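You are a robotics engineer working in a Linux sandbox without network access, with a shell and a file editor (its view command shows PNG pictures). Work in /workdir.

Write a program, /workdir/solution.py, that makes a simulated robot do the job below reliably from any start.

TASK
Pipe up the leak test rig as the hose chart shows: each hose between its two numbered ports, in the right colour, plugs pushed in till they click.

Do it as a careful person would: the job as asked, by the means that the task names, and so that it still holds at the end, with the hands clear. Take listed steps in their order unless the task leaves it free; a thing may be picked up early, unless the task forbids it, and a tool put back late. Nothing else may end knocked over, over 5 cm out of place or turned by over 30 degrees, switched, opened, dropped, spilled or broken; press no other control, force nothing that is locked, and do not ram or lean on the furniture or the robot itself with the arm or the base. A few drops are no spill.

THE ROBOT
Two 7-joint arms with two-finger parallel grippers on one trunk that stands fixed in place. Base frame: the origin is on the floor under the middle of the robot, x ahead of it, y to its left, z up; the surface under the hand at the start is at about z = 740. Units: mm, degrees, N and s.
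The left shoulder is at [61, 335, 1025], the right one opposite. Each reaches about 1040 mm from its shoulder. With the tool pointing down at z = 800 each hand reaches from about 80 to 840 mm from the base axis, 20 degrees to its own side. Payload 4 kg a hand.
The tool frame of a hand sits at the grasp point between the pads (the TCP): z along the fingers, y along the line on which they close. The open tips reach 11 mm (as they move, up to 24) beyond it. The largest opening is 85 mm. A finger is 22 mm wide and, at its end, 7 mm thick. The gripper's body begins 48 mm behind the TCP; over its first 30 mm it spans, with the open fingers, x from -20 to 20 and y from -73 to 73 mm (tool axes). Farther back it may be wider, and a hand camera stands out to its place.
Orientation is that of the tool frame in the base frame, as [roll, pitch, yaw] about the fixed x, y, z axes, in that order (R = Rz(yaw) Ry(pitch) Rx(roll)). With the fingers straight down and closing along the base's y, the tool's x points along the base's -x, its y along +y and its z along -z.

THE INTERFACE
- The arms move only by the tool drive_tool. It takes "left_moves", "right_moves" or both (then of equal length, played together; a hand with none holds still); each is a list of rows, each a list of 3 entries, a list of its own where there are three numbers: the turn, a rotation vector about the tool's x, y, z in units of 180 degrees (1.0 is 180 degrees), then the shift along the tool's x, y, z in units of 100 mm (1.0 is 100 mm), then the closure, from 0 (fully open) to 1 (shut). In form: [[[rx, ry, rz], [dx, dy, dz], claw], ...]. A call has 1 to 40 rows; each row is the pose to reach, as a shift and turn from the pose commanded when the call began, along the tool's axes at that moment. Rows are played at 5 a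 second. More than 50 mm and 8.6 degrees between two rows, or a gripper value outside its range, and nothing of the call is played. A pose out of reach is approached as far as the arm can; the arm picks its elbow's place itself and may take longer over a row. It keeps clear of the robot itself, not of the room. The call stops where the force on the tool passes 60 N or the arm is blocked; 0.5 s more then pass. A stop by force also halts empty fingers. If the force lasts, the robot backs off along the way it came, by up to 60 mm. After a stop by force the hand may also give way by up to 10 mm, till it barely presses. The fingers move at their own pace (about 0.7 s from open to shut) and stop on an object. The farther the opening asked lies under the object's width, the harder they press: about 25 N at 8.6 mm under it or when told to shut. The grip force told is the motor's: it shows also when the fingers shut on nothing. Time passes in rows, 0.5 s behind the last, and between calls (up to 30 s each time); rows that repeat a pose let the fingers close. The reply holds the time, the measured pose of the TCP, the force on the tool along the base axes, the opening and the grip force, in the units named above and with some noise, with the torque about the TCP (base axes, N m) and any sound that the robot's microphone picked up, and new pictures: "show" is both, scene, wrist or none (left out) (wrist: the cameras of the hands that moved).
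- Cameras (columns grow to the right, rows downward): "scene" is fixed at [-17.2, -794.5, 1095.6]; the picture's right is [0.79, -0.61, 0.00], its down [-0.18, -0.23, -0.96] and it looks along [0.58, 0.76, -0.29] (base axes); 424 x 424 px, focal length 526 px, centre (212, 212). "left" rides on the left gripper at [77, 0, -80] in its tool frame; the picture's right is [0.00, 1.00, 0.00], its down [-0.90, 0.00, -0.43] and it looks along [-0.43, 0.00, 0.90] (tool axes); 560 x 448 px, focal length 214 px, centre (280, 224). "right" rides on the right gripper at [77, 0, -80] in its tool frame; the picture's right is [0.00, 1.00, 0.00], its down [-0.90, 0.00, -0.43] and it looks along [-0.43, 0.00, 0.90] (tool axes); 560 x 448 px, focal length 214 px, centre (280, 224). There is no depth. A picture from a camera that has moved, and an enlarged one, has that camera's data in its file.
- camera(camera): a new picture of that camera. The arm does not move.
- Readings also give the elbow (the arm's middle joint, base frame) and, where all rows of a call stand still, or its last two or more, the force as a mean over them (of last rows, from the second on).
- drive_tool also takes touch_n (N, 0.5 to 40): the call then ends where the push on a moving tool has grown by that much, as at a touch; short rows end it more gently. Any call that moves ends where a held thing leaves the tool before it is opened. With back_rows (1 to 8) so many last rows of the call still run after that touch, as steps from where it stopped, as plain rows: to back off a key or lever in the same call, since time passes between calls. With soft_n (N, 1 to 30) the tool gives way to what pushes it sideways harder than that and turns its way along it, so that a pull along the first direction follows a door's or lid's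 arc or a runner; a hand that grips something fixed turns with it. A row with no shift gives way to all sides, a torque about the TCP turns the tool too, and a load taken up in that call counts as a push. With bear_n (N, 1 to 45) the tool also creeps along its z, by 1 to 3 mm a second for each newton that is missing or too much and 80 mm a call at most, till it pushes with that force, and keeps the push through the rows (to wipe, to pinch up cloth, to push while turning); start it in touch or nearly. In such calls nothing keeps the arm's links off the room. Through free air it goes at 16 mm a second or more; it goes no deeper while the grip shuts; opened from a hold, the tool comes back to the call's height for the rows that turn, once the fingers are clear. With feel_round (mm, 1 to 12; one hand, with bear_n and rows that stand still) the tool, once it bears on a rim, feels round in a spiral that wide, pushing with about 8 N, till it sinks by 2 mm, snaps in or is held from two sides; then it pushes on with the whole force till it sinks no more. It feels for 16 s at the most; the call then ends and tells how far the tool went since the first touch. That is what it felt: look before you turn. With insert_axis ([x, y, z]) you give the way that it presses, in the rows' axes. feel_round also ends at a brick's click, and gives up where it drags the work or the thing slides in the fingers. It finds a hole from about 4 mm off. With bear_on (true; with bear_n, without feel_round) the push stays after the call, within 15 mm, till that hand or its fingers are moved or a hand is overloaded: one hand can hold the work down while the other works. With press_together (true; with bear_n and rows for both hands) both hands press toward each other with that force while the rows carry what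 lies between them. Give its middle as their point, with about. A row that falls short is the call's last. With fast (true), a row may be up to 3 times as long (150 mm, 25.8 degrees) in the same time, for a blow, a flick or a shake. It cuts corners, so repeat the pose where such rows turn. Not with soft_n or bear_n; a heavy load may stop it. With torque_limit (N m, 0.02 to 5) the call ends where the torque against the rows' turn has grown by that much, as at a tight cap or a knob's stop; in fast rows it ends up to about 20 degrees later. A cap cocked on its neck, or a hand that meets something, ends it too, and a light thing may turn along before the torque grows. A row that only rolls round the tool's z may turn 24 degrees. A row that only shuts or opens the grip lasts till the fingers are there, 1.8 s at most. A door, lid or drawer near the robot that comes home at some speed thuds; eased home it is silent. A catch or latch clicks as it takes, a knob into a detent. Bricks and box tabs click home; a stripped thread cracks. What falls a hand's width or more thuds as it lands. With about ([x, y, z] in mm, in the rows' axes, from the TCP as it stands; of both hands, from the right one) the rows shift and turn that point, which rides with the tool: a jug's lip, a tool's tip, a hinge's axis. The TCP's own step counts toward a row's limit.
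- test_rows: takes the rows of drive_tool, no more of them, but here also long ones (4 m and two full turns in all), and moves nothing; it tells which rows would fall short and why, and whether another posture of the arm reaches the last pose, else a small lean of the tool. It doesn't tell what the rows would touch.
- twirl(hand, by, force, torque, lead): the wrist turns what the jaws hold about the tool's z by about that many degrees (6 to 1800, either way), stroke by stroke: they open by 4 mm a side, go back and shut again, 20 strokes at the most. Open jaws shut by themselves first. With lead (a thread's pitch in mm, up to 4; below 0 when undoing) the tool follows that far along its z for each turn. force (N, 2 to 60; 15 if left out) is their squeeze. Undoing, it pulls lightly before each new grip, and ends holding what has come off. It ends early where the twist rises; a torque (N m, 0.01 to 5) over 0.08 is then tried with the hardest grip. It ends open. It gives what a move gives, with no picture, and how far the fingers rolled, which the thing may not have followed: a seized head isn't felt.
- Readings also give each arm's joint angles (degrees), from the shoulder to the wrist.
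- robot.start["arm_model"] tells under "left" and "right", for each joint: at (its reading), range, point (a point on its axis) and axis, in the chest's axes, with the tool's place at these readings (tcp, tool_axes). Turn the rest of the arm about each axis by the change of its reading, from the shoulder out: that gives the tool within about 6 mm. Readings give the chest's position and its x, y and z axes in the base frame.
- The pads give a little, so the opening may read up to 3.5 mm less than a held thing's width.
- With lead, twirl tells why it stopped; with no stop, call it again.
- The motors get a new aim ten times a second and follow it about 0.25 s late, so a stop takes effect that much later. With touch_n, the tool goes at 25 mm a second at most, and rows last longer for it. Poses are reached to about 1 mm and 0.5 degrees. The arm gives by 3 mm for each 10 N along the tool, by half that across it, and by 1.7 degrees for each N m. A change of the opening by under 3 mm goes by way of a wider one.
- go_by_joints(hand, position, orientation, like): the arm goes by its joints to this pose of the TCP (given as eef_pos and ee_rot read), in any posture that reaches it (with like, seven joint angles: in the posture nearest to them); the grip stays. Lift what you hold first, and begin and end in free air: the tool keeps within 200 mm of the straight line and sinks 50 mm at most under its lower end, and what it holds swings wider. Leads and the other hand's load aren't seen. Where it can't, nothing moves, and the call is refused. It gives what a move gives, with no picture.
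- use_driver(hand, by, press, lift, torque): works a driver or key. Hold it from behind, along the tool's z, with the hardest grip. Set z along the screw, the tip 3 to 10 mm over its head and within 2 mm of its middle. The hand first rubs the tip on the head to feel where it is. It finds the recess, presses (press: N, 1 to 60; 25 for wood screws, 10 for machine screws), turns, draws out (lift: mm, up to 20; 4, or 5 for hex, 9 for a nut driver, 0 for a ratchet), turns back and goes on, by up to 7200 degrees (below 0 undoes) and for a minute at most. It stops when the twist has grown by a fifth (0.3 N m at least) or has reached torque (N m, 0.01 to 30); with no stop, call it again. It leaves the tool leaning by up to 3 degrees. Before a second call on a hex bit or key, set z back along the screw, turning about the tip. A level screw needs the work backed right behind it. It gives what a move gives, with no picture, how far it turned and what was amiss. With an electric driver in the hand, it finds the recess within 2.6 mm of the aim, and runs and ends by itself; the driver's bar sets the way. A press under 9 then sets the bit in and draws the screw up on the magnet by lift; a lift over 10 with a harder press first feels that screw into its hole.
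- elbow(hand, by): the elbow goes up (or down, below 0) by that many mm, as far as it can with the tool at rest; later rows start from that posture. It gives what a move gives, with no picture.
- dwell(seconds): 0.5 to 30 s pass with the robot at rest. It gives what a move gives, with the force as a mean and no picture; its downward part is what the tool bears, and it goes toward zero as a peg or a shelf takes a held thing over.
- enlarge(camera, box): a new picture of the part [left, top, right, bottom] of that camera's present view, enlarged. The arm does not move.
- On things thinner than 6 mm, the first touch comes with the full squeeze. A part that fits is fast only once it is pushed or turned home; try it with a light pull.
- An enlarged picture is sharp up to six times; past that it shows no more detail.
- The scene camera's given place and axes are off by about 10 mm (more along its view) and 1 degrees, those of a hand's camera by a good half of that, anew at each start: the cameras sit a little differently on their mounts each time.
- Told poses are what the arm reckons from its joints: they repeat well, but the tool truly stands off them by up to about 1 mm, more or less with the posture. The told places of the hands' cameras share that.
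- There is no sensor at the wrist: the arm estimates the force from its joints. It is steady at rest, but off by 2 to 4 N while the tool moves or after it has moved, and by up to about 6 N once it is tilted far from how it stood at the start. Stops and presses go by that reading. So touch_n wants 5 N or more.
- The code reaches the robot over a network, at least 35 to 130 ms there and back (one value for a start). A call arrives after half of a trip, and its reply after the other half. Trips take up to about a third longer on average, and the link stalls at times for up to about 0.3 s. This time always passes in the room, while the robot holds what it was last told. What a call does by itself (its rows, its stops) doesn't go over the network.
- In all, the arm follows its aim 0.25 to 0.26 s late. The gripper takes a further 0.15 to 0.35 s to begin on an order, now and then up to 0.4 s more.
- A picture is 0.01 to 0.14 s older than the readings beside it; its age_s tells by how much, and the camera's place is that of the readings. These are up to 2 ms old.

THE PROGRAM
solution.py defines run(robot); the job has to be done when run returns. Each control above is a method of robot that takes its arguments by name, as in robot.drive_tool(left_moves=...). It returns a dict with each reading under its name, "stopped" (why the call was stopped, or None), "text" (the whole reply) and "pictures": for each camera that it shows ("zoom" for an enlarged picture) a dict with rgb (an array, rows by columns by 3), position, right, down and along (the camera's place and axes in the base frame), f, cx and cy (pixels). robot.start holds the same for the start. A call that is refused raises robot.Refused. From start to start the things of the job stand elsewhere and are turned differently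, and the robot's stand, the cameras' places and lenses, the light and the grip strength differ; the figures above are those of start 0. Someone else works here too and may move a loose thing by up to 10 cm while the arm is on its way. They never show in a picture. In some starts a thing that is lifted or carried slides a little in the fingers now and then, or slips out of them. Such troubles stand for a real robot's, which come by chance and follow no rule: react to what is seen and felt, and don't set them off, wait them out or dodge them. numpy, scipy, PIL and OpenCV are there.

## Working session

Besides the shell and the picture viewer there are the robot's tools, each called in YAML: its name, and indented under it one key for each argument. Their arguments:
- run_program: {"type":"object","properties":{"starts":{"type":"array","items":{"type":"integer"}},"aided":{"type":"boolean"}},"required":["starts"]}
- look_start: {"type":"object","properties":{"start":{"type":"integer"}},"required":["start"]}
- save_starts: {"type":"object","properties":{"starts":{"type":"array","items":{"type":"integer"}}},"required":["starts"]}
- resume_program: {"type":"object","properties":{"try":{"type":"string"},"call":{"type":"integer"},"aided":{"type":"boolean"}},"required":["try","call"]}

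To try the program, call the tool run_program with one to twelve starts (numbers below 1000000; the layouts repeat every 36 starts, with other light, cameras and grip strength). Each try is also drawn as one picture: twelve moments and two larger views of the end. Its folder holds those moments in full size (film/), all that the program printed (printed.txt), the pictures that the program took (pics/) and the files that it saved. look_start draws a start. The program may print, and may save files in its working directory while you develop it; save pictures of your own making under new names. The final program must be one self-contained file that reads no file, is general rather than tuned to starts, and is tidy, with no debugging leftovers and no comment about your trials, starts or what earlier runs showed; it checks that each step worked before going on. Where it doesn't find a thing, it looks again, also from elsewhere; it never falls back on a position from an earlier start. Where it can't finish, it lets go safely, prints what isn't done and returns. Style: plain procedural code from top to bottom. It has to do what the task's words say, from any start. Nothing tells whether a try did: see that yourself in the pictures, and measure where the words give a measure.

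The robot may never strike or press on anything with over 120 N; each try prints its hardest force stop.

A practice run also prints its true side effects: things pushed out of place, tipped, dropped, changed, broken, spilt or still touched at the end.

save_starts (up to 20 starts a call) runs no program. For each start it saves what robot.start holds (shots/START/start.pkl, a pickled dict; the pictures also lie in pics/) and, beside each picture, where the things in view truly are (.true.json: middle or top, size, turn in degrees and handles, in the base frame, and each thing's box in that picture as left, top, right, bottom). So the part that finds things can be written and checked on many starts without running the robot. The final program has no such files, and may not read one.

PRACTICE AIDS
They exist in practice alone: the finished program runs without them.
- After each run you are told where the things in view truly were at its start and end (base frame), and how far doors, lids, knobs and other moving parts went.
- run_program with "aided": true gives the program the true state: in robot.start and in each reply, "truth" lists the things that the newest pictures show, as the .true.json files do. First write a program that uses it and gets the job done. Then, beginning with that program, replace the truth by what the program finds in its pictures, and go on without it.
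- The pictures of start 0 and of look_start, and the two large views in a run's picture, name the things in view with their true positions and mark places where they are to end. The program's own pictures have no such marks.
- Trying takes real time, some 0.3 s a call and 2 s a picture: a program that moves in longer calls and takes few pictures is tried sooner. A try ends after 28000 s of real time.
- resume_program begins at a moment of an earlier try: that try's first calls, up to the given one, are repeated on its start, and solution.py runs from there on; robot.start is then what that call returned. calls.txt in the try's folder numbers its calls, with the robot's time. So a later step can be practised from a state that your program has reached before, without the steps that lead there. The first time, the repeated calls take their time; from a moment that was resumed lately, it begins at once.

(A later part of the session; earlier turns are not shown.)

```bash
cd /workdir; cat src/00_head.py src/10_motion.py src/20_camera.py src/56_scene.py
```

```text
"""Pipe up the leak test rig as its hose chart shows."""
import itertools

import cv2
import numpy as np
from scipy import ndimage
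from scipy.optimize import least_squares
from scipy.spatial import cKDTree
from scipy.spatial.transform import Rotation

HANDS = ("left", "right")
SIDE = {"left": 1, "right": -1}
OTHER = {"left": "right", "right": "left"}
SHOULDER = {hand: np.array([61.0, 335.0 * SIDE[hand], 1025.0]) for hand in HANDS}
COLOURS = ("red", "blue", "yellow")
UP = np.array([0.0, 0.0, 1.0])

TABLE = 740.0         # height of the bench top
EDGE = 336.0          # from the rig's face to the bench's front edge
PORTS = 16
PORT_HEIGHT = 31.0    # of the ports' axes over the bench
RING = 8.5            # outer radius of a port's brass ring
HOLE = 3.5            # radius of a port's hole

BODY = 16.0           # from a plug's middle to either end of its hexagonal body
CORNER = 8.25         # from a plug's axis to the edges of its body
NOSE = 14.0           # length of the metal nose in front of the body
CONE = 8.0            # length of the black cone behind the body
HOSE_RADIUS = 3.0
HOSE_LENGTH = 343.0   # from cone to cone

TIPS = 24.3           # how far the nearly shut fingers reach beyond the TCP
LEAN = 15.0           # of the hand towards the hose, for reach and a view of the port
LOOP_DEPTH = 175.0    # a fitted hose covers what lies nearer to the rig than this

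READINGS = {}                                   # the newest readings of the robot
OPENING = {hand: 85.0 for hand in HANDS}        # the opening last asked of each hand
MOUNT = {hand: np.zeros(6) for hand in HANDS}   # error of each camera: shift (mm), turn (degrees)
MISSED = []                                     # places where a grip came to nothing
CLICKED = set()                                 # the ports whose plugs were heard to click
RIG = {}                                        # ports, and the axes 'ahead' and 'left'


class Unfinished(Exception):
    """The job cannot be carried on."""


def unit(v):
    return v / np.linalg.norm(v, axis=-1, keepdims=True)


def heading(v):
    return np.degrees(np.arctan2(v[1], v[0]))


def level(yaw):
    return np.array([np.cos(np.radians(yaw)), np.sin(np.radians(yaw)), 0.0])


def turn(vector):
    """Rotation matrix of a rotation vector in degrees."""
    return Rotation.from_rotvec(vector, degrees=True).as_matrix()


def angle_between(a, b):
    return np.degrees(Rotation.from_matrix(a.T @ b).magnitude())


def at_height(place, height):
    return np.array([place[0], place[1], TABLE + height])


# ---------------------------------------------------------------- moving

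def attitude(yaw=0.0, lean=0.0, roll=0.0):
    """Tool axes of a hand that points down, with its tips swung towards yaw by lean."""
    swing = Rotation.from_euler("xyz", [roll, -lean, yaw], degrees=True).as_matrix()
    return swing @ np.diag([-1.0, 1.0, -1.0])


def tool_pose(hand):
    axes = Rotation.from_euler("xyz", READINGS[hand + "_ee_rot"], degrees=True).as_matrix()
    return np.array(READINGS[hand + "_eef_pos"], float), axes


def row_count(start, goal, step):
    return int(np.ceil(max(np.linalg.norm(goal[0] - start[0]) / step,
                           angle_between(start[1], goal[1]) / 8.2, 0.01)))


def rows_through(hand, path, counts):
    """Rows that lead from the present pose through the poses of path, counts[i] to each."""
    origin, frame = last = tool_pose(hand)
    claw = float(np.clip(1 - OPENING[hand] / 85, 0, 1))
    rows = []
    for pose, count in zip(path, counts):
        swing = Rotation.from_matrix(last[1].T @ pose[1]).as_rotvec(degrees=True)
        for part in np.arange(1, count + 1) / count:
            place = last[0] + part * (pose[0] - last[0])
            spin = Rotation.from_matrix(frame.T @ last[1] @ turn(part * swing)).as_rotvec()
            rows.append([(spin / np.pi).tolist(), (frame.T @ (place - origin) / 100).tolist(), claw])
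        last = pose
    return rows


def eased(rows):
    """The rows averaged over a second, which is about one swing of a hanging hose."""
    values = np.array([[0] * 6] * 2 + [row[0] + row[1] for row in rows + rows[-1:] * 2])
    values = ndimage.uniform_filter1d(values, 5, axis=0, mode="nearest")
    return [[row[:3], row[3:], rows[0][2]] for row in values.tolist()]


def has_arrived(hand, pose):
    place, axes = tool_pose(hand)
    return np.linalg.norm(place - pose[0]) < 5 and angle_between(axes, pose[1]) < 2


def move_hands(robot, paths, step=48.0, rest=0, ease=False, **options):
    """Move each hand through the poses of its path, together. True if all arrive."""
    legs = [zip([tool_pose(hand)] + path, path) for hand, path in paths.items()]
    counts = [max(row_count(*leg, step) for leg in together) for together in zip(*legs)]
    moves = {}
    for hand, path in paths.items():
        rows = rows_through(hand, path, counts)
        moves[hand + "_moves"] = ((eased(rows[:36]) if ease else rows[:36]) + rows[:36][-1:] * rest)[:40]
    READINGS.update(robot.drive_tool(**moves, **options))
    if sum(counts) > 36 and not READINGS["stopped"]:
        passed = np.sum(np.cumsum(counts) <= 36)
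        return move_hands(robot, {hand: path[passed:] for hand, path in paths.items()}, step, rest, ease, **options)
    return not READINGS["stopped"] and all(has_arrived(hand, path[-1]) for hand, path in paths.items())


def move(robot, hand, *poses, **options):
    return move_hands(robot, {hand: list(poses)}, **options)


def set_opening(robot, hand, opening):
    """Open or shut the fingers where the hand is; gives the opening that results."""
    OPENING[hand] = opening
    move(robot, hand, tool_pose(hand))
    return READINGS[hand + "_grip_width"]


# ---------------------------------------------------------------- cameras

def bench_grey(view):
    """The colour that the bare bench has in a picture."""
    pixels = view["rgb"][:240:2, ::2].reshape(-1, 3)
    if RIG:
        back, left = np.mgrid[40:320:7, -420:480:7, 0:1][:2]
        spots = project(view, on_bench(back, left, 0)).reshape(-1, 2)
        spots = spots[np.all((spots > 0) & (spots < [559, 255]), axis=1)].astype(int)
        if len(spots) > 50:
            pixels = view["rgb"][spots[:, 1], spots[:, 0]]
    plain = (np.ptp(pixels, axis=1) < 0.27 * pixels.max(1)) & (pixels.mean(1) > 55)
    return np.median(pixels[plain] if plain.any() else pixels, axis=0) + 0.5


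def make_view(hand, picture, grey=None):
    """A picture with its camera's data, its colours scaled so that the bench is 1, 1, 1."""
    left, _, right = np.linalg.svd(np.array([picture[key] for key in ("right", "down", "along")]).T)
    view = {"hand": hand, "rgb": np.array(picture["rgb"], np.float32), "tool": tool_pose(hand),
            "told": (np.array(picture["position"], float), left @ right), "f": picture["f"],
            "centre": np.array([picture["cx"], picture["cy"]]) - 0.5}
    view["grey"] = bench_grey(view) if grey is None else grey
    view["rgb"] /= view["grey"]
    return view


def look(robot, hand):
    return make_view(hand, robot.camera(camera=hand)["pictures"][hand])


def look_closely(robot, hand, middle, zoom, grey=None):
    """An enlarged picture round the given pixel of the hand's camera."""
    half = np.array([280.0, 224.0]) / zoom
    middle = np.clip(middle, half, [560, 448] - half)
    box = [int(round(side)) for side in (*(middle - half), *(middle + half))]
    return make_view(hand, robot.enlarge(camera=hand, box=box)["pictures"]["zoom"], grey)


def camera_pose(view, mount=None):
    mount = MOUNT[view["hand"]] if mount is None else mount
    place, axes = view["told"]
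    return place + axes @ mount[:3], axes @ turn(mount[3:])


def project(view, points, mount=None):
    place, axes = camera_pose(view, mount)
    local = (points - place) @ axes
    return local[..., :2] / np.maximum(local[..., 2:], 1.0) * view["f"] + view["centre"]


def meet_plane(view, pixels, point, normal):
    """Where the rays of the pixels meet a plane."""
    place, axes = camera_pose(view)
    flat = (pixels - view["centre"]) / view["f"]
    rays = flat @ axes[:, :2].T + axes[:, 2]
    return place + rays * (((point - place) @ normal) / (rays @ normal))[..., None]


def sample(image, pixels):
    """The image's values at an array of pixels; 0 outside."""
    grid = pixels.astype(np.float32).reshape(-1, pixels.shape[-2], 2)
    values = cv2.remap(image, grid, None, cv2.INTER_LINEAR)
    return values.reshape(pixels.shape[:-1] + image.shape[2:])


def tint(rgb, colour):
    """How much a pixel has of a hose's colour: about 1 on the hose and 0 on grey."""
    r, g, b = rgb[..., 0], rgb[..., 1], rgb[..., 2]
    if colour == "red":
        return (r - g - np.maximum(g - b, 0)) / 0.8
    if colour == "blue":
        return np.minimum(b - r, 3 * (g - r))
    return np.minimum(r, 1.3 * g) - b - np.maximum(r - 1.4 * g, 0)


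def purity(rgb, colour):
    """Like tint, but the same in light and in shade."""
    return tint(rgb, colour) / (rgb.max(-1) + 0.08)


def find_edges(view, pixels, normals, reach, inside):
    """Look along each normal for the step out of a region; inside(rgb) is 1 in it and 0 beyond.

    Gives the steps' distances from the pixels, and which of them were found."""
    steps = np.arange(-reach - 2.5, reach + 2.6, 0.5)
    rgb = sample(view["rgb"], pixels[:, None] + steps[:, None] * normals[:, None])
    rgb = ndimage.gaussian_filter1d(rgb, 1.2, axis=1)
    member = np.clip(inside(rgb), 0, 1)
    slope = np.linalg.norm(rgb[:, 2:] - rgb[:, :-2], axis=-1)[:, 3:-3]
    drop = member[:, :-8] - member[:, 8:]
    steps = steps[4:-4]
    worth = slope * np.clip(drop, 0, 0.6) * np.exp(-0.5 * (steps / reach) ** 2)
    best = worth[:, 1:-1].argmax(1) + 1
    each = np.arange(len(best))
    before, peak, after = (slope[each, best + k] for k in (-1, 0, 1))
    shift = np.clip(0.5 * (after - before) / np.maximum(2 * peak - before - after, 1e-6), -1, 1)
    framed = np.all((pixels > reach + 3) & (pixels < np.array([556, 444]) - reach), axis=1)
    return steps[best] + 0.5 * shift, framed & (drop[each, best] > 0.25) & (peak > 0.02)


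# ---------------------------------------------------------------- the whole scene

def obstacles(volumes, plugs, hoses):
    """Balls that fill all that lies on the bench: rows of x, y, z, radius."""
    box = np.r_[np.mgrid[-BODY:BODY + 1:4, -6.5:7:6.5, 0:8:7].reshape(3, -1).T,
                [[along, 0, 2] for along in (-23, -20, 19, 22, 25, 28)]]
    parts = [np.c_[plug["middle"] + box @ plug_axes(plug["nose"]).T, np.where(np.abs(box[:, 0]) > BODY, 2, 1)]
             for plug in plugs]
    for hose in hoses:
        points = np.r_[hose["points"], (hose["points"][1:] + hose["points"][:-1]) / 2]
        parts.append(np.c_[points, np.full(len(points), HOSE_RADIUS)])
    known = np.concatenate(parts + [np.zeros((1, 4))])
    filled = np.max([ndimage.uniform_filter(volumes[colour], (2, 2, 1)) for colour in COLOURS], axis=0)
    rest = place_of(np.flatnonzero(filled > 0.9))
    back, _, height = bench_place(rest)
    rest = rest[(back > 30) & (height > 2) & (height < 16)]
    rest = rest[cKDTree(known[:, :3] * [1, 1, 0.4]).query(rest * [1, 1, 0.4])[0] > 7]
    return np.r_[known, np.c_[rest, np.ones(len(rest))]]


def understand(views, links, before=None):
    """Plugs and hoses as the views show them. A loose plug that has lain still since the scene before
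    is unlikely to belong to one that has been seated since."""
    volumes = carve(views)
    seated = {port: plug for port in range(PORTS) for plug in [plug_in_port(views, volumes, port)] if plug}
    finished = [{a, b} for _, a, b in links if a in seated and b in seated]
    earlier = before["plugs"] if before else []

    def surcharge(first, second):
        ports = {plug["port"] for plug in (first, second) if "port" in plug}
        if any(ports & link for link in finished):
            return 0 if ports in finished else 10
        return 12 * (bool(ports) and first["still"] != second["still"])

    plugs, hoses = [], []
    for colour in COLOURS:
        own = [plug for plug in seated.values() if plug["colour"] == colour]
        count = 2 * sum(link[0] == colour for link in links) - len(own)
        own += loose_plugs(views, volumes, colour, own, max(count, 0))
        for plug in own:
            plug["still"] = any(np.linalg.norm(plug["middle"] - old["middle"]) < 4 for old in earlier)
        plugs += own
        hoses += trace_hoses(volumes[colour], own, surcharge)
    return {"views": views, "seated": seated, "plugs": plugs, "hoses": hoses,
            "balls": obstacles(volumes, plugs, hoses)}


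def hover(robot, places):
    """Bring both hands to these places, pointing down; an arm that is wound up goes by its joints."""
    poses = {hand: (place, attitude(SIDE[hand] * max(SIDE[hand] * heading(place - SHOULDER[hand]), 0)))
             for hand, place in zip(HANDS, places)}
    if move_hands(robot, {hand: [pose] for hand, pose in poses.items()}):
        return
    for hand, (place, axes) in poses.items():
        if not move(robot, hand, (place, axes)):
            angles = Rotation.from_matrix(axes).as_euler("xyz", degrees=True)
            READINGS.update(robot.go_by_joints(hand=hand, position=place.tolist(), orientation=angles.tolist(),
                                               like=list(robot.start[hand + "_joint angles"])))


def survey(robot, links, before, shift):
    """Look over the whole bench with both hands; shift moves the viewpoints sideways."""
    rows = [(300, 225, 0), (190, 235, 0), (75, 185, 10)]
    sides = [(350, -120), (120, -350)]
    if sum(bench_place(tool_pose(hand)[0])[1] for hand in HANDS) < 0:
        sides.reverse()
    hover(robot, [on_bench(300, left + shift, 225) for left in sides[0]])
    views = []
    for lefts, order in zip(sides, (rows, rows[::-1])):
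        for back, height, lean in order:
            views += look_with_both(robot, [on_bench(back, left + shift, height) for left in lefts],
                                    attitude(0, lean))
    return understand(views, links, before)
```

```bash
cd /workdir; cat src/60_grasps.py src/70_handling.py
```

```text
# ---------------------------------------------------------------- grasps

CAMERA_BOX = np.array([77.0, 0, -80]) + 18 * np.array(list(itertools.product((1, -1), repeat=3)))


def spare_reach(hand, place, axes):
    """How much farther the arm could stretch with the tool at this pose."""
    return 730 - np.linalg.norm(place - 310 * axes[:, 2] - SHOULDER[hand])


def half_sizes(rise, opening):
    """Half the width and half the span of the hand, so far up from its finger tips."""
    return (np.interp(rise, [36, 38, 98, 102], [11, 20, 20, 45]),
            opening / 2 + np.interp(rise, [6, 9, 50], [8, 12, 31]))


def room_for(grasp, balls):
    """The least gap between the hand, with what is between its fingers, and the balls."""
    local = (balls[:, :3] - grasp["place"]) @ grasp["axes"]
    rise = TIPS - local[:, 2]
    width, span = half_sizes(rise + balls[:, 3], grasp["opening"])
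    gaps = np.c_[np.abs(local[:, 0]) - width, np.abs(local[:, 1]) - span, -rise]
    gaps = np.linalg.norm(np.maximum(gaps, 0), axis=1) + np.minimum(gaps.max(1), 0)
    return np.min(gaps - balls[:, 3], initial=20)


def clear_of_fixtures(grasp):
    """Whether the hand keeps off the bench, the rig and what stands beside the rig's stretch of bench."""
    rise = np.array([0.0, 9, 25, 38, 50, 75, 102, 150])
    width, span = half_sizes(rise, grasp["opening"])
    corners = [np.c_[a * width, b * span, TIPS - rise] for a in (1, -1) for b in (1, -1)]
    back, left, height = bench_place(grasp["place"] + np.concatenate(corners + [CAMERA_BOX]) @ grasp["axes"].T)
    beyond = np.abs(left) - bench_place(RIG["ports"][0])[1]
    at_rig = (back < np.where(height < 10, 9, 3)) & (height < 85) & (beyond < 60)
    at_bench = (height < 0.5) & (back < EDGE + 8)
    return not np.any(at_rig | at_bench | ((beyond > 185) & (height < 80)))


def priced(grasp, balls, price):
    """The grasp with its room, and its price raised where it is tight or like one that came to nothing."""
    room = room_for(grasp, balls)
    misses = sum(np.linalg.norm(grasp["point"] - point) < 12 for point in MISSED)
    return dict(grasp, room=room, price=price + 1.5 * max(3.5 - room, 0) + 5 * misses)


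def plug_grasps(scene, plug):
    """Ways to grip a plug, the best first. Fingers that come down twisted turn the plug as they shut."""
    frame = plug_axes(plug["nose"])
    local = (scene["balls"][:, :3] - plug["middle"]) @ frame
    own = (np.abs(local[:, 0] - 3) < 27.5) & (np.abs(local[:, 1:]).max(1) < 7.1) & (scene["balls"][:, 3] < 3)
    own |= np.linalg.norm(local - [-BODY - CONE - 5, 0, 0], axis=1) < 7
    balls = scene["balls"][~own & (np.linalg.norm(local, axis=1) < 130)]
    pitch = np.degrees(np.arcsin(plug["nose"][2]))
    marks = plug["middle"] + np.mgrid[-12:13:4, -5:6:10, 0:1].reshape(3, -1).T @ frame.T
    grasps = []
    for along, depth, (opening, twist), lean, roll in itertools.product(
            (-3, 1, -7, -11), (4, 1.5, -1), ((26, 0), (20, 0), (30, 20), (30, -20)), (LEAN, 25, 35), (0, -12, 12)):
        axes, point = frame @ attitude(twist, lean, roll), plug_points(plug, along)
        grasp = {"axes": axes, "opening": opening, "place": point - (TIPS - depth) * axes[:, 2],
                 "point": point, "marks": marks, "colour": plug["colour"], "widths": (12, 18.5)}
        if -30 < lean + pitch < 40 and clear_of_fixtures(grasp):
            grasps.append(priced(grasp, balls, abs(along + 3) / 6 + (4 - depth) / 3 + abs(26 - opening) / 5
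                                 + (lean - LEAN) / 10 + abs(roll) / 8 + abs(twist) / 20))
    return sorted((grasp for grasp in grasps if grasp["room"] > 0 and grasp["price"] < 10),
                  key=lambda grasp: grasp["price"])


def hose_grasps(scene, hose, wanted, spread, leans):
    """Ways to grip a hose within spread of its point number wanted: the two best for each way of
    holding the hand. One that leans grips with the corners of its fingers and leaves a bend as it is."""
    points = hose["points"]
    grasps = {kind: [] for kind in itertools.product((0, 180), leans)}
    for index in range(max(wanted - spread, 3), min(wanted + spread + 1, len(points) - 3)):
        point, tangent = points[index], unit(points[index + 2] - points[index - 2])
        back, _, height = bench_place(point)
        depth = min(7.0, height - 0.8) if back < EDGE + 35 else 7.0
        near = scene["balls"][np.linalg.norm(scene["balls"][:, :3] - point, axis=1) < 110]
        balls = near[cKDTree(points[max(index - 5, 0):index + 6]).query(near[:, :3])[0] > 2.9]
        for opening, (flip, lean) in itertools.product((20, 14), grasps):
            axes = attitude(heading(tangent) + flip, lean)
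            grasp = {"axes": axes, "opening": opening, "point": point, "index": index, "tangent": tangent,
                     "place": point - depth * UP - axes @ [11 * np.sign(lean), 0, TIPS],
                     "marks": points[index - 2:index + 3], "colour": hose["colour"], "widths": (2.5, 8.5)}
            if abs(tangent[2]) < 0.8 and (back < EDGE or depth > 0) and clear_of_fixtures(grasp):
                grasp = priced(grasp, balls, abs(index - wanted) / 4 + (20 - opening) / 4
                               + abs(abs(lean) - leans[0]) / 15)
                grasps[flip, lean] += [grasp] * bool(grasp["room"] > -1)
    return [grasp for kind in grasps.values() for grasp in sorted(kind, key=lambda grasp: grasp["price"])[:2]]


def over(grasp, gap):
    """The pose from which the hand goes straight down its fingers to a grasp."""
    return grasp["place"] - gap * grasp["axes"][:, 2], grasp["axes"]


def lifted_off(pose):
    """Where the hand goes, above all hoses, when it has let go at a pose."""
    place, axes = pose
    return at_height(place - 60 * axes[:, 2], max(175, place[2] - TABLE + 45)), axes


def is_like(pose, other):
    return np.linalg.norm(pose[0] - other[0]) < 20 and angle_between(pose[1], other[1]) < 9


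def in_reach(robot, hand, poses):
    """Whether the arm can go from where it is through these poses."""
    counts = [int(angle_between(a[1], b[1]) / 45) + 1 + int(np.linalg.norm(a[0] - b[0]) / 120)
              for a, b in zip([tool_pose(hand)] + poses, poses)]
    try:
        return "short" not in robot.test_rows(**{hand + "_moves": rows_through(hand, poses, counts)})["text"]
    except robot.Refused:
        return False


def make_room(robot, hand, places):
    """Put the other hand aside, so that this one can work at these places."""
    other = OTHER[hand]
    aside = max(330, max(SIDE[other] * bench_place(np.array(places))[1]) + 380)
    if SIDE[other] * bench_place(tool_pose(other)[0])[1] < aside - 30:
        hover(robot, [on_bench(260, SIDE[each] * (170 if each == hand else aside), 240) for each in HANDS])


def best_plan(robot, plans):
    """Of plans (grasp, poses that follow it), the cheapest that an arm can carry out, with its hand."""
    options = []
    for grasp, poses in plans:
        path = [over(grasp, 135), over(grasp, 0)] + poses + [lifted_off(poses[-1])]
        wound = max(abs(heading(np.cross(axes[:, 1], UP))) for _, axes in path)
        for hand in HANDS:
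            spare = min(spare_reach(hand, *pose) for pose in path)
            across = max(-SIDE[hand] * place[1] for place, _ in path)
            if spare > 0 and wound < 150:
                price = grasp["price"] + max(25 - spare, 0) / 25 + across / 300 + max(wound - 100, 0) / 40
                options.append((price, hand, grasp, path))
    refused = []
    for _, hand, grasp, path in sorted(options, key=lambda option: option[0]):
        if len(refused) < 30 and not any(hand == arm and is_like(path[1], old[1]) and is_like(path[-2], old[-2])
                                         for arm, old in refused):
            make_room(robot, hand, [place for place, _ in path])
            if in_reach(robot, hand, path + [(path[-1][0], attitude())]):
                return hand, grasp, path[2:-1]
            refused.append((hand, path))
    return None


# ---------------------------------------------------------------- handling

def is_still_there(robot, hand, grasp):
    """Whether the hand, hovering over a grasp, sees what it is to grip."""
    view = look(robot, hand)
    shown = cv2.dilate(purity(view["rgb"], grasp["colour"]), np.ones((3, 3)))
    return np.mean(sample(shown, project(view, grasp["marks"])) > 0.2) > 0.55


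def holds(hand, grasp):
    return grasp["widths"][0] < READINGS[hand + "_grip_width"] < grasp["widths"][1]


def grip(robot, hand, grasp):
    """Go down to a grasp and shut the fingers. True if they hold what they should."""
    OPENING[hand] = grasp["opening"]
    if not move(robot, hand, over(grasp, 135)) or not move(robot, hand, over(grasp, 45), step=32, rest=1):
        return False
    if not is_still_there(robot, hand, grasp):
        return False
    move(robot, hand, over(grasp, 20), over(grasp, 0), step=5, touch_n=9)
    short = (grasp["place"] - tool_pose(hand)[0]) @ grasp["axes"][:, 2]
    if short > 5:
        return False
    if READINGS["stopped"]:
        move(robot, hand, over(grasp, max(short, 0) + 1.5))
    set_opening(robot, hand, 0)
    return holds(hand, grasp)


def let_go(robot, hand, opening=24):
    """Open the fingers and lift the hand clear. What is still held high up is first brought down."""
    if OPENING[hand] < 10:
        back, left, height = bench_place(tool_pose(hand)[0])
        if height > 110 and READINGS[hand + "_grip_width"] > 2:
            move(robot, hand, (on_bench(np.clip(back, 80, 230), left, 60), tool_pose(hand)[1]), touch_n=12)
        set_opening(robot, hand, opening)
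    place, axes = tool_pose(hand)
    move(robot, hand, (place - 15 * axes[:, 2], axes), (place - 40 * axes[:, 2], axes), lifted_off((place, axes)))
    OPENING[hand] = 85


def carry(robot, plan):
    """Grip as planned and go through the plan's poses, letting a hose that hangs free come to rest
    before it is lowered. True if the hand arrives with its load."""
    hand, grasp, poses = plan
    heights = np.array([place[2] - TABLE for place, _ in poses])
    top = np.flatnonzero(heights > heights.max() - 1)[-1]
    arrived = grip(robot, hand, grasp)
    if arrived and heights[top] > 200:
        arrived = move(robot, hand, *poses[:top + 1], step=36, ease=True)
        READINGS.update(robot.dwell(seconds=2.5))
        poses = poses[top + 1:]
    if arrived and move(robot, hand, *poses, step=24, rest=1, ease=True) and holds(hand, grasp):
        return True
    MISSED.append(grasp["point"])
    return False


def seen_from(pose, plug):
    """A plug in the axes of a tool at this pose."""
    return dict(plug, middle=(plug["middle"] - pose[0]) @ pose[1], nose=plug["nose"] @ pose[1])


def centred(held):
    """A held plug as it lies when the fingers have shut on it."""
    return dict(held, middle=held["middle"] * [1, 0, 1], nose=unit(held["nose"] * [1, 0, 1]))


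def placed_plug(hand, held):
    place, axes = tool_pose(hand)
    return dict(held, middle=place + axes @ held["middle"], nose=axes @ held["nose"])


def tool_for(held, middle, pitch=0.0):
    """The tool's pose that has the held plug at middle, pointing at the rig with its nose up by pitch."""
    nose = turn(-pitch * RIG["left"]) @ RIG["ahead"]
    axes = plug_axes(nose) @ plug_axes(held["nose"], np.cross(held["nose"], [0, 1, 0])).T
    return middle - axes @ held["middle"], axes


def before_port(port, gap):
    """Where a plug's middle is when its nose is gap short of the port."""
    return port - (BODY + NOSE + gap) * RIG["ahead"]


def inspect_held(robot, hand, held, grey):
    """Measure how a plug sits in the fingers, where it may have slid; gives it and the picture.
    The picture tells little of its distance, so a plug that shows where it should is taken to be as far."""
    plug = placed_plug(hand, centred(held))
    plug["roll"] = 30 * (READINGS[hand + "_grip_width"] > 15.3)
    view = look_closely(robot, hand, np.array([280, 280]), 3.5, grey)
    side = tool_pose(hand)[1][:, 1]
    fits = []
    for along, rise, pitch in itertools.product((0, -8, 8), (0, -6, 6), (0, -18, 18)):
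        nose = turn(pitch * side) @ plug["nose"]
        guess = dict(plug, middle=plug_points(plug, along) + rise * UP, nose=nose)
        fits.append(fit_plug([view], guess, (6, 3, 1.5, 0.8), np.cross(nose, side), (3, 1, 3, 10, 8, 0.2)))
        if fits[-1]["support"] > 0.7:
            break
    best = max(fits, key=lambda fit: fit["support"] + 0.1 * (fit is fits[0]))
    ray, slide = unit(plug["middle"] - camera_pose(view)[0]), best["middle"] - plug["middle"]
    if abs(slide @ np.cross(ray, side)) < 2.5:
        best["middle"] = best["middle"] - (slide @ ray) * unit(best["middle"] - camera_pose(view)[0])
    return seen_from(tool_pose(hand), best), view


def push(robot, hand, pose):
    """Push towards a pose till the force stops the hand, and ease off. True if a click was heard."""
    move(robot, hand, pose, step=3, touch_n=24)
    clicked = "snap" in READINGS["text"]
    if not READINGS["stopped"]:
        place, axes = tool_pose(hand)
        move(robot, hand, (2 * place - pose[0], axes))
    return clicked or "snap" in READINGS["text"]


def insert(robot, hand, grasp, held, number, grey):
    """Push the held plug into a port till it clicks; where it meets the rim, try a little off."""
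    port = RIG["ports"][number]
    for lift, aside in ((1.5, 0), (1.5, 0), (-1.5, 0), (4.5, 0), (-4.5, 0), (1.5, 2.5), (1.5, -2.5)):
        for _ in range(3):
            held, view = inspect_held(robot, hand, held, grey)
            ready = tool_for(held, before_port(port, 14))
            if angle_between(ready[1], tool_pose(hand)[1]) < 6:
                break
            move(robot, hand, ready, step=8, rest=1)
        pixel = ring_pixel(view, port, RIG["left"], 4)
        if pixel is not None:
            port = meet_plane(view, pixel, port, RIG["ahead"])
        aim = port + lift * UP + aside * RIG["left"]
        if not move(robot, hand, tool_for(held, before_port(aim, 5)), step=6, rest=1) or not holds(hand, grasp):
            return False
        if push(robot, hand, tool_for(held, before_port(aim, -NOSE - 16))):
            CLICKED.add(number)
            return True
        move(robot, hand, tool_for(held, before_port(port, 14)), step=8, rest=1)
        if not holds(hand, grasp):
            return False
    return False
```

```bash
cd /workdir; cat src/80_steps.py src/90_job.py; cat dev.py
```

```text
# ---------------------------------------------------------------- steps of the job

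def lane_of(port):
    return bench_place(RIG["ports"][port])[1]


def course_of(hose):
    """Points along a hose and its plugs."""
    return np.concatenate([hose["points"]] + [plug_points(plug, np.arange(-20, 31, 5.0)) for plug in hose["plugs"]])


def clearance(points, hoses):
    """How far each of the points is from the nearest of the hoses, seen from above."""
    taken = np.concatenate([course_of(hose) for hose in hoses] + [UP[None]])
    return cKDTree(taken[:, :2]).query(points[..., :2])[0]


def other_hoses(scene, hose):
    return [other for other in scene["hoses"] if other is not hose]


def seen_from_plug(hose, plug):
    """The hose with its points counted from this plug."""
    return hose if plug is hose["plugs"][0] else dict(hose, points=hose["points"][::-1], plugs=hose["plugs"][::-1])


def hose_pose(grasp, point, swing):
    """The tool's pose that has the gripped spot of a hose at point, turned by the rotation swing."""
    return point + swing @ (grasp["place"] - grasp["point"]), swing @ grasp["axes"]


def turn_onto(direction, wanted, most=180):
    """The turn about the upright, by most degrees at most, that gives a direction the wanted heading."""
    return turn(UP * np.clip((heading(wanted) - heading(direction) + 180) % 360 - 180, -most, most))


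def hanging_route(plug, lane):
    """A plug's route, as (middle, pitch), on which its hose hangs free and then sets down in a lane."""
    back, left, _ = bench_place(plug["middle"])
    return [(on_bench(np.clip(back, 90, 130), left, 200), 5), (on_bench(100, left, 335), 15),
            (on_bench(70, lane, 335), 15), (on_bench(70, lane, 305), 15), (on_bench(100, lane, 190), 5)]


def plug_plans(scene, plug, route):
    """Plans to grip a plug, take it clear of the rig and then along a route."""
    plans = []
    for grasp in plug_grasps(scene, plug):
        held = centred(seen_from(over(grasp, 0), plug))
        back, _, height = bench_place(plug["middle"])
        clear = grasp["place"] - max(55 - back, 0) * RIG["ahead"] + (0 if "port" in plug else 5) * UP
        poses = [(clear, grasp["axes"]), (clear + max(60 - height, 0) * UP, grasp["axes"])]
        plans.append((grasp, poses + [tool_for(held, middle, pitch) for middle, pitch in route]))
    return plans


def leg_plans(scene, hose, plug, route):
    """Plans to grip the hose behind a plug, turn the plug towards the rig and take it along a route.
    High up the plug hangs under the hand; low down it trails in front of it."""
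    plans = []
    for grasp, most in itertools.product(hose_grasps(scene, seen_from_plug(hose, plug), 4, 20, (0, 20, -20)),
                                         (100, 45)):
        behind = BODY + CONE + STRIDE * grasp["index"]
        swing = turn_onto(-grasp["tangent"], RIG["ahead"], most)
        lifted = at_height(grasp["point"], max(grasp["point"][2] - TABLE + 15, 45))
        poses = [hose_pose(grasp, lifted - max(50 - bench_place(plug["middle"])[0], 0) * RIG["ahead"], np.eye(3))]
        for middle, _ in route:
            share = np.interp(middle[2] - TABLE, (45, 300), (1, 0.25))
            poses.append(hose_pose(grasp, middle - behind * (share * RIG["ahead"] + 0.7 * (1 - share) * UP), swing))
        plans.append((dict(grasp, price=grasp["price"] + (100 - most) / 50), poses))
    return plans


def plug_in(robot, scene, plug, port, landing=None):
    """Take a plug to a port and push it home. With a landing, the whole hose is lifted clear of the others
    and its far end is laid down in front of that port. False if the plug cannot be got at."""
    back, left, _ = bench_place(plug["middle"])
    lane = lane_of(port)
    if landing is None:
        route = [(on_bench(max(back, 60), left, 70), 0)]
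    else:
        drop = lane_of(landing) + 50
        route = hanging_route(plug, drop) + [(on_bench(100, (drop + lane) / 2, 110), 0)]
    route += [(on_bench(55, lane, 70), 0), (before_port(RIG["ports"][port], 14), 0)]
    plan = best_plan(robot, plug_plans(scene, plug, route))
    if plan is None:
        return False
    hand, grasp, _ = plan
    CLICKED.discard(port)
    held = seen_from(over(grasp, 0), plug)
    grey = scene["views"][HANDS.index(hand)]["grey"]
    if carry(robot, plan) and not insert(robot, hand, grasp, held, port, grey):
        held = centred(held)
        move(robot, hand, tool_for(held, on_bench(70, lane, 45)), tool_for(held, on_bench(90, lane, 28)), step=20)
    let_go(robot, hand)
    return True


def shift(robot, plans):
    """Carry out the best of the plans and let go. False if none of them is possible."""
    plan = best_plan(robot, plans)
    if plan is not None:
        carry(robot, plan)
        let_go(robot, plan[0], plan[1]["widths"][0] + 14)
    return plan is not None


def unplug(robot, scene, plug):
    """Pull a plug out of its port and lay it down."""
    return shift(robot, plug_plans(scene, plug, [(on_bench(100, lane_of(plug["port"]), 28), 0)]))


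def free_lanes(scene, hose, busy):
    """The three best lanes along the bench's front edge in which to park a hose, each with its price.
    Lanes to the right of busy have work going on in front of them."""
    lanes = np.arange(lane_of(-1) - 55, lane_of(0) + 105, 10)
    strips = on_bench(np.arange(205, 421, 15)[:, None], lanes[:, None, None], 0)
    prices = (np.maximum(58 - clearance(strips, other_hoses(scene, hose)), 0).mean(1) / 3 + 0.7 * (lanes < busy)
              + np.abs(lanes - bench_place(hose["points"])[1].mean()) / 250)
    best = []
    for price, lane in sorted(zip(prices, lanes)):
        if len(best) < 3 and all(abs(lane - other) > 45 for other, _ in best):
            best.append((lane, price))
    return best


def left_plug(hose):
    """The plug from which a hose that lies flat bends to the right.
    None if its bend stands on edge, or if its trace has a kink and is not to be trusted."""
    bend = hose["points"][len(hose["points"]) // 2 - 12:][:25]
    normal = unit(np.cross(bend[:-1] - bend.mean(0), bend[1:] - bend.mean(0)).sum(0))
    ways = unit(np.diff(hose["points"], axis=0))
    smooth = np.sum(ways[2:] * ways[:-2], axis=1).min() > 0.3
    return hose["plugs"][int(normal[2] < 0)] if smooth and abs(normal[2]) > 0.6 else None


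def plugs_are_inboard(robot, hand, scene, hose):
    """Whether the other hand sees both plugs of the hose that this one holds lie well inside the bench's edge."""
    other, lane = OTHER[hand], bench_place(tool_pose(hand)[0])[1]
    move(robot, other, (on_bench(170, lane + SIDE[other] * 380, 235), attitude(0, 0, -SIDE[other] * 25)), rest=1)
    view = look(robot, other)
    back, left, _ = np.mgrid[120:296:2, -130:130:2, 0:1]
    spots = on_bench(back, lane + left, 8)
    alike = [dict(each, points=UP[None]) for each in other_hoses(scene, hose) if each["colour"] == hose["colour"]]
    shown = purity(sample(view["rgb"], project(view, spots)), hose["colour"]) > 0.3
    bodies = ndimage.binary_opening(shown & (clearance(spots, alike) > 14), np.ones((7, 7)))
    areas = 4 * np.bincount(ndimage.label(bodies)[0].ravel())[1:]
    return np.sum(areas > 250) + np.sum(areas > 1000) >= 2


def park(robot, scene, hose, busy):
    """Lift a flat hose by its bend till it hangs free, and lay it down at the bench's front edge, out of the
    way of the fitted hoses. Its plugs set down early and trail; where they do not, it is left short of the edge."""
    if left_plug(hose) is None:
        return False
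    points, middle = hose["points"], len(hose["points"]) // 2
    legs = sum(points[middle + 18 * way] - points[middle + 8 * way] for way in (1, -1))
    swing = turn_onto(legs, RIG["ahead"])
    ends = np.mean([plug["middle"] for plug in hose["plugs"]], axis=0)
    back, left, _ = bench_place(0.8 * ends + 0.2 * points[middle])
    plans = []
    for grasp, (lane, price), (depth, tilt) in itertools.product(
            hose_grasps(scene, hose, middle, 4, (30, -30, 15, -15, 0)), free_lanes(scene, hose, busy),
            ((415, 0), (415, 18), (395, 30))):
        way = [(0.7 * grasp["point"] + 0.3 * ends + 130 * UP, np.eye(3)),
               (on_bench(np.clip(back, 90, 190), left, 280), np.eye(3))]
        way += [(on_bench(depth - short, lane, height), turn(tilt * part * RIG["left"]) @ swing)
                for short, height, part in ((305, 280, 0), (295, 225, 0), (205, 160, 0),
                                            (115, 115, 0.5), (45, 62, 1), (0, 14, 1))]
        plans.append((dict(grasp, price=grasp["price"] + price + tilt / 20), [hose_pose(grasp, *pose) for pose in way]))
    plan = best_plan(robot, plans)
    if plan is None:
        return False
    hand, grasp, poses = plan
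    carry(robot, plan)
    at_edge = holds(hand, grasp) and bench_place(tool_pose(hand)[0])[0] > EDGE - 60
    if at_edge and not plugs_are_inboard(robot, hand, scene, hose):
        hanging, landing, trailing, (place, axes) = poses[2:6]
        move(robot, hand, trailing, hanging, landing, trailing, (place - 100 * UP, axes), step=20, rest=1, ease=True)
    let_go(robot, hand, 17)
    return True


def lay_out(robot, scene, hose):
    """Lift a loose hose by one end till it hangs free, and lay it down again, wide open, where there is room."""
    lanes = np.arange(lane_of(-1) + 40, lane_of(0) + 45, 10)
    patch = on_bench(*np.mgrid[70:221:15, -90:1:15, 0:1].reshape(3, -1, 1)).reshape(11, 7, 3)
    crowding = np.maximum(30 - clearance(patch + lanes[:, None, None, None] * RIG["left"], other_hoses(scene, hose)), 0)
    moved = np.abs(lanes - max(bench_place(plug["middle"])[1] for plug in hose["plugs"]))
    lane = lanes[np.argmin(crowding.mean((1, 2)) + crowding[:, 1:6, -1].mean(1) + moved / 200 + 2 * (moved < 15))]
    plans = []
    for plug in hose["plugs"]:
        route = hanging_route(plug, lane - 110) + [(on_bench(105, lane - 10, 90), 0), (on_bench(115, lane, 15), 0)]
        plans += leg_plans(scene, hose, plug, route)
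    return shift(robot, plans)


def lay_open(robot, scene, hose, plug):
    """Grip a half fitted hose behind its free plug, and lay that plug in the open, facing the rig."""
    ends = seen_from_plug(hose, plug)
    others = other_hoses(scene, hose) + [{"points": ends["points"][45:], "plugs": ends["plugs"][1:]}]
    spots = on_bench(*np.mgrid[70:221:10, -400:441:10, 8:9].reshape(3, -1, 1))
    gaps = clearance(spots[:, None] + np.arange(-40, 31, 10)[:, None] * RIG["ahead"], others).min(1)
    costs = np.linalg.norm(spots - plug["middle"], axis=1) / 50 + np.maximum(38 - gaps, 0) / 4
    spot = spots[np.argmin(costs + 9 * (np.linalg.norm(spots - ends["plugs"][1]["middle"], axis=1) > 220))]
    return shift(robot, leg_plans(scene, hose, plug, [(at_height(spot, 45), 0), (at_height(spot, 15), 0)]))


# ---------------------------------------------------------------- what to do next

def lies_on(upper, lower):
    """Whether one hose crosses over another."""
    first, second = course_of(upper), course_of(lower)
    distances, nearest = cKDTree(second[:, :2]).query(first[:, :2])
    rises = (first[:, 2] - second[nearest, 2])[distances < 4]
    return upper is not lower and np.sum(np.clip(rises, -6, 6)) > 3


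def topmost(hose, loose):
    """The loose hose that is on top of the heap in which this one lies."""
    for _ in loose:
        hose = next((other for other in loose if lies_on(other, hose)), hose)
    return hose


def is_in_front(hose, first, last):
    """Whether a hose lies where one that is fitted between these ports is going to lie."""
    back, left, _ = bench_place(course_of(hose))
    return np.any((back < LOOP_DEPTH) & (left < lane_of(first) + 15) & (left > lane_of(last) - 35))


def misplaced(scene, links):
    """The plugs that stick in ports where they must not stay."""
    wrong = []
    for (colour, a, b), hose in itertools.product(links, scene["hoses"]):
        ports = [plug.get("port") for plug in hose["plugs"]] + [None]
        for own, mate in ((a, b), (b, a)):
            if own in ports:
                other_end = ports[1 - ports.index(own)]
                crossed = other_end != mate and (other_end is not None or mate in scene["seated"])
                if hose["colour"] != colour or (crossed and hose["margin"] > 8):
                    wrong.append(scene["seated"][own])
    return sorted(wrong, key=lambda plug: -plug["port"])


def clear_away(robot, scene, hose, busy):
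    """Park a hose, or lay it flat so that it can be parked."""
    return park(robot, scene, hose, busy) or lay_out(robot, scene, hose)


def finish_link(robot, scene, loose, fitted, port):
    """Take the other end of the hose whose plug is fitted to its port; failing that, take the hose off again."""
    hose = next(hose for hose in scene["hoses"] if any(plug is fitted for plug in hose["plugs"]))
    upper = topmost(hose, loose)
    return any(plug_in(robot, scene, plug, port)
               or (upper is not hose and clear_away(robot, scene, upper, lane_of(port)))
               or lay_open(robot, scene, hose, plug)
               for plug in hose["plugs"] if "port" not in plug) or unplug(robot, scene, fitted)


def begin_link(robot, scene, loose, link, idle):
    """Plug the first end of a hose in. Unless that has come to nothing for long, first clear away
    what lies on the hose or in front of its ports."""
    colour, a, b = link
    landing = min(b + 2, PORTS - 1) if b + 1 in scene["seated"] else b
    busy = lane_of(a) + 40
    own = sorted((hose for hose in loose if hose["colour"] == colour), key=lambda hose: (
        not is_in_front(hose, a, landing), topmost(hose, loose) is not hose, -bench_place(hose["points"])[1].mean()))
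    for hose in own:
        in_the_way = [other for other in loose if idle < 7 and other is not hose
                      and (lies_on(other, hose) or is_in_front(other, a, landing))]
        if any(clear_away(robot, scene, each, busy) for other in in_the_way for each in (topmost(other, loose), other)):
            return True
        first = left_plug(hose)
        if ((first and plug_in(robot, scene, first, a, landing)) or lay_out(robot, scene, hose)
                or park(robot, scene, hose, busy)):
            return True
    return False


def is_home(plug):
    return plug["port"] in CLICKED and plug["out"] < 4.5


def open_links(scene, links):
    """The links that are not yet made as the chart shows them."""
    wrong = [plug["port"] for plug in misplaced(scene, links)]
    home = [port for port, plug in scene["seated"].items() if is_home(plug) and port not in wrong]
    return [link for link in links if link[1] not in home or link[2] not in home]


def take_step(robot, scene, links, idle):
    """Do the next thing that brings the job on. False if nothing could be done."""
    seated = scene["seated"]
    free = [hose for hose in scene["hoses"] if not any("port" in plug for plug in hose["plugs"])]
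    loose = [hose for hose in free if len(hose["plugs"]) == 2]
    if any(lay_out(robot, scene, hose) for hose in free if len(hose["plugs"]) == 1):
        return True
    if len(scene["plugs"]) == PORTS and any(unplug(robot, scene, plug) for plug in misplaced(scene, links)):
        return True
    if any(plug_in(robot, scene, plug, port) for port, plug in seated.items() if not is_home(plug)):
        return True
    for _, a, b in links:
        if (a in seated) != (b in seated):
            return finish_link(robot, scene, loose, *((seated[a], b) if a in seated else (seated[b], a)))
    untouched = [link for link in links if link[1] not in seated]
    return bool(untouched) and begin_link(robot, scene, loose, untouched[0], idle)


def look_over(robot, links, before, idle):
    """Survey the bench; where a plug is missing or a hose is hard to follow, again from other places."""
    scenes = []
    for shift in np.roll([0, 40, -40], -idle):
        scenes.append(survey(robot, links, before, shift))
        if len(scenes[-1]["plugs"]) == PORTS and all(hose["margin"] > 8 for hose in scenes[-1]["hoses"]):
            break
    return max(reversed(scenes), key=lambda scene: len(scene["plugs"]))


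def pipe_up(robot, links):
    """Look and act in turns till all links are made, or till nothing has come of many turns."""
    scene, most, idle = None, 0, 0
    while idle < 16:
        scene = look_over(robot, links, scene, idle)
        if not open_links(scene, links):
            return
        most, idle = (len(scene["seated"]), 0) if len(scene["seated"]) > most else (most, idle + 1)
        if not take_step(robot, scene, links, idle):
            idle += 1
    raise Unfinished("no hose is made between ports " + ", ".join(
        "%d and %d (%s)" % (a + 1, b + 1, colour) for colour, a, b in open_links(scene, links)))


def run(robot):
    READINGS.update(robot.start)
    try:
        measure_rig(robot)
        pipe_up(robot, sorted(read_chart(robot), key=lambda link: link[1]))
        print("All hoses are plugged in as the chart shows.")
    except (Unfinished, robot.Refused) as reason:
        for hand in HANDS:
            if OPENING[hand] < 85:
                let_go(robot, hand)
        print("Not done:", reason)


# ---- development hooks
import os as _os, pickle as _pickle, time as _time
np.set_printoptions(precision=1, suppress=True, linewidth=200)
_T0 = _time.time()
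def say(*a):
    with open('say.txt', 'a') as f: print(f"[{READINGS.get('time', 0):.0f}]", *a, file=f)
def pack(v):
    w = {k: v[k] for k in ('hand', 'grey', 'tool', 'told', 'f', 'centre')}
    w['png'] = cv2.imencode('.png', np.clip(v['rgb'] * v['grey'] + .5, 0, 255).astype(np.uint8))[1]
    return w
_N = [0]
def keep(name, views=(), **more):
    _N[0] += 1
    name = '%03d_%s' % (_N[0], name)
    _pickle.dump(dict(views=[pack(v) for v in views], MOUNT=MOUNT, RIG=RIG, time=READINGS.get('time'), **more), open(name + '.pkl', 'wb'))
    return name
def _extra():
    return [l[:150] for l in READINGS['text'].split('\n') if not l.startswith(('left_', 'right_', 'chest', 'time')) and 'joints allow' not in l and l.strip()]
_move_hands = move_hands
def move_hands(robot, goals, *a, **k):
    ok = _move_hands(robot, goals, *a, **k)
    if k.get('touch_n', 0) > 15:
        h = next(iter(goals)); say('  push', 'S' if 'snap' in READINGS['text'] else 'x', round(float((goals[h][-1][0] - tool_pose(h)[0]) @ RIG['ahead']) - 16, 1), 'F%.0f' % READINGS[h + '_ft_force'][0], '' if READINGS['stopped'] else 'nostop')
    elif not ok:
        say('  short', {h: (np.round(bench_place(g[0]) if RIG else g[0]).tolist(), (tool_pose(h)[0] - g[0]).round(1).tolist(), round(float(angle_between(tool_pose(h)[1], g[1])), 1), READINGS[h + '_ft_force']) for h, g in ((h, p[-1]) for h, p in goals.items())}, _extra())
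    elif 'heard' in READINGS['text']: say('  heard', _extra())
    return ok
def pl(p):
    b = bench_place(p['middle'])
    return f"{p['colour'][0]}({b[0]:.0f},{b[1]:.0f},{b[2]:.0f} y{heading(p['nose']):.0f} p{np.degrees(np.arcsin(p['nose'][2])):.0f} {p['score']:.2f}/{p['support']:.2f})" if 'port' not in p else f"{p['colour'][0]}#{p['port'] + 1}(out{p['out']:.1f} {p['score']:.2f}/{p['support']:.2f})"
_understand = understand
def understand(views, links, before=None):
    sc = _understand(views, links, before)
    name = keep('scene', views, scene={k: v for k, v in sc.items() if k != 'views'}, links=links)
    say(name, 'plugs', len(sc['plugs']), 'seated', [p + 1 for p in sc['seated']], f'real {_time.time() - _T0:.0f} cpu {_time.process_time():.0f}')
    for h in sc['hoses']:
        if not all(p['still'] for p in h['plugs']): say('     ', _hs(h), f"m{h['margin']:.0f}")
    return sc
_inspect_held = inspect_held
def inspect_held(robot, hand, held, grey):
    new, view = _inspect_held(robot, hand, held, grey)
    name = keep('held', [view], before=held, after=new)
    fr = plug_axes(held['nose'], np.cross(held['nose'], [0, 1, 0]))
    say(' ', name, 'shift', (new['middle'] - held['middle']) @ fr, 'turn', np.degrees(new['nose'] @ fr)[1:], f"sup {new['support']:.2f} w {READINGS[hand + '_grip_width']}")
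    return new, view
_grip = grip
def grip(robot, hand, grasp):
    w = _grip(robot, hand, grasp)
    ax = grasp['axes']
    say('  grip', hand, np.round(bench_place(grasp['point'])), f"i{grasp.get('index')} yaw {heading(np.cross(ax[:, 1], UP)):.0f} tilt {np.degrees(np.arccos(-ax[2, 2])):.0f} open {grasp['opening']} room {grasp['room']:.1f} price {grasp['price']:.1f} -> {w} {READINGS[hand + '_grip_width']}")
    return w
_is_still_there = is_still_there
def is_still_there(robot, hand, grasp):
    ok = _is_still_there(robot, hand, grasp)
    if not ok: say('  NOT THERE', keep('hover', [look(robot, hand)], grasp=grasp))
    return ok
_in_reach = in_reach
def in_reach(robot, hand, poses):
    class R:
        Refused = robot.Refused
        def test_rows(self, **k):
            try: r = robot.test_rows(**k)
            except robot.Refused as e:
                say('   refused', str(e)[:200]); raise
            if 'short' in r['text']: say('   noreach', hand, f"yaw {heading(np.cross(poses[0][1][:, 1], UP)):.0f}", r['text'][:150].replace('\n', ' '))
            return r
    return _in_reach(R(), hand, poses)
def _wrap(name, tell):
    f = globals()[name]
    def g(robot, *a):
        say(name.upper(), tell(*a)); r = f(robot, *a)
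        if not r: say('  ->', name, r)
        return r
    globals()[name] = g
_hs = lambda h: ' '.join(pl(p) for p in h['plugs'])
_wrap('plug_in', lambda sc, p, port, landing=None: f"{pl(p)} -> {port + 1}")
_wrap('unplug', lambda sc, p: pl(p))
_wrap('park', lambda sc, h, b: _hs(h))
_wrap('lay_out', lambda sc, h: _hs(h))
_wrap('lay_open', lambda sc, h, p: pl(p))
_carry = carry
def carry(robot, plan):
    ok = _carry(robot, plan)
    if ok and plan[1].get('index'): say('  to', np.round(bench_place(plan[2][-1][0])))
    if not ok: say('  CARRY FAILED', READINGS[plan[0] + '_grip_width'], _extra())
    return ok
def snap(robot, name, box=None):
    r = robot.enlarge(camera='scene', box=box)['pictures']['zoom'] if box else robot.camera(camera='scene')['pictures']['scene']
    _N[0] += 1
    cv2.imwrite('%03d_%s.png' % (_N[0], name), np.asarray(r['rgb'])[..., ::-1])
_plugs_are_inboard = plugs_are_inboard
def plugs_are_inboard(robot, hand, scene, hose):
    global look
    real = look; got = []
    look = lambda r, h: (got.append(real(r, h)), got[0])[1]
    ok = _plugs_are_inboard(robot, hand, scene, hose)
    look = real
    say('  trail', ok, keep('trail', got, scene={k: v for k, v in scene.items() if k != 'views'}, k=[h is hose for h in scene['hoses']].index(True)))
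    return ok
```

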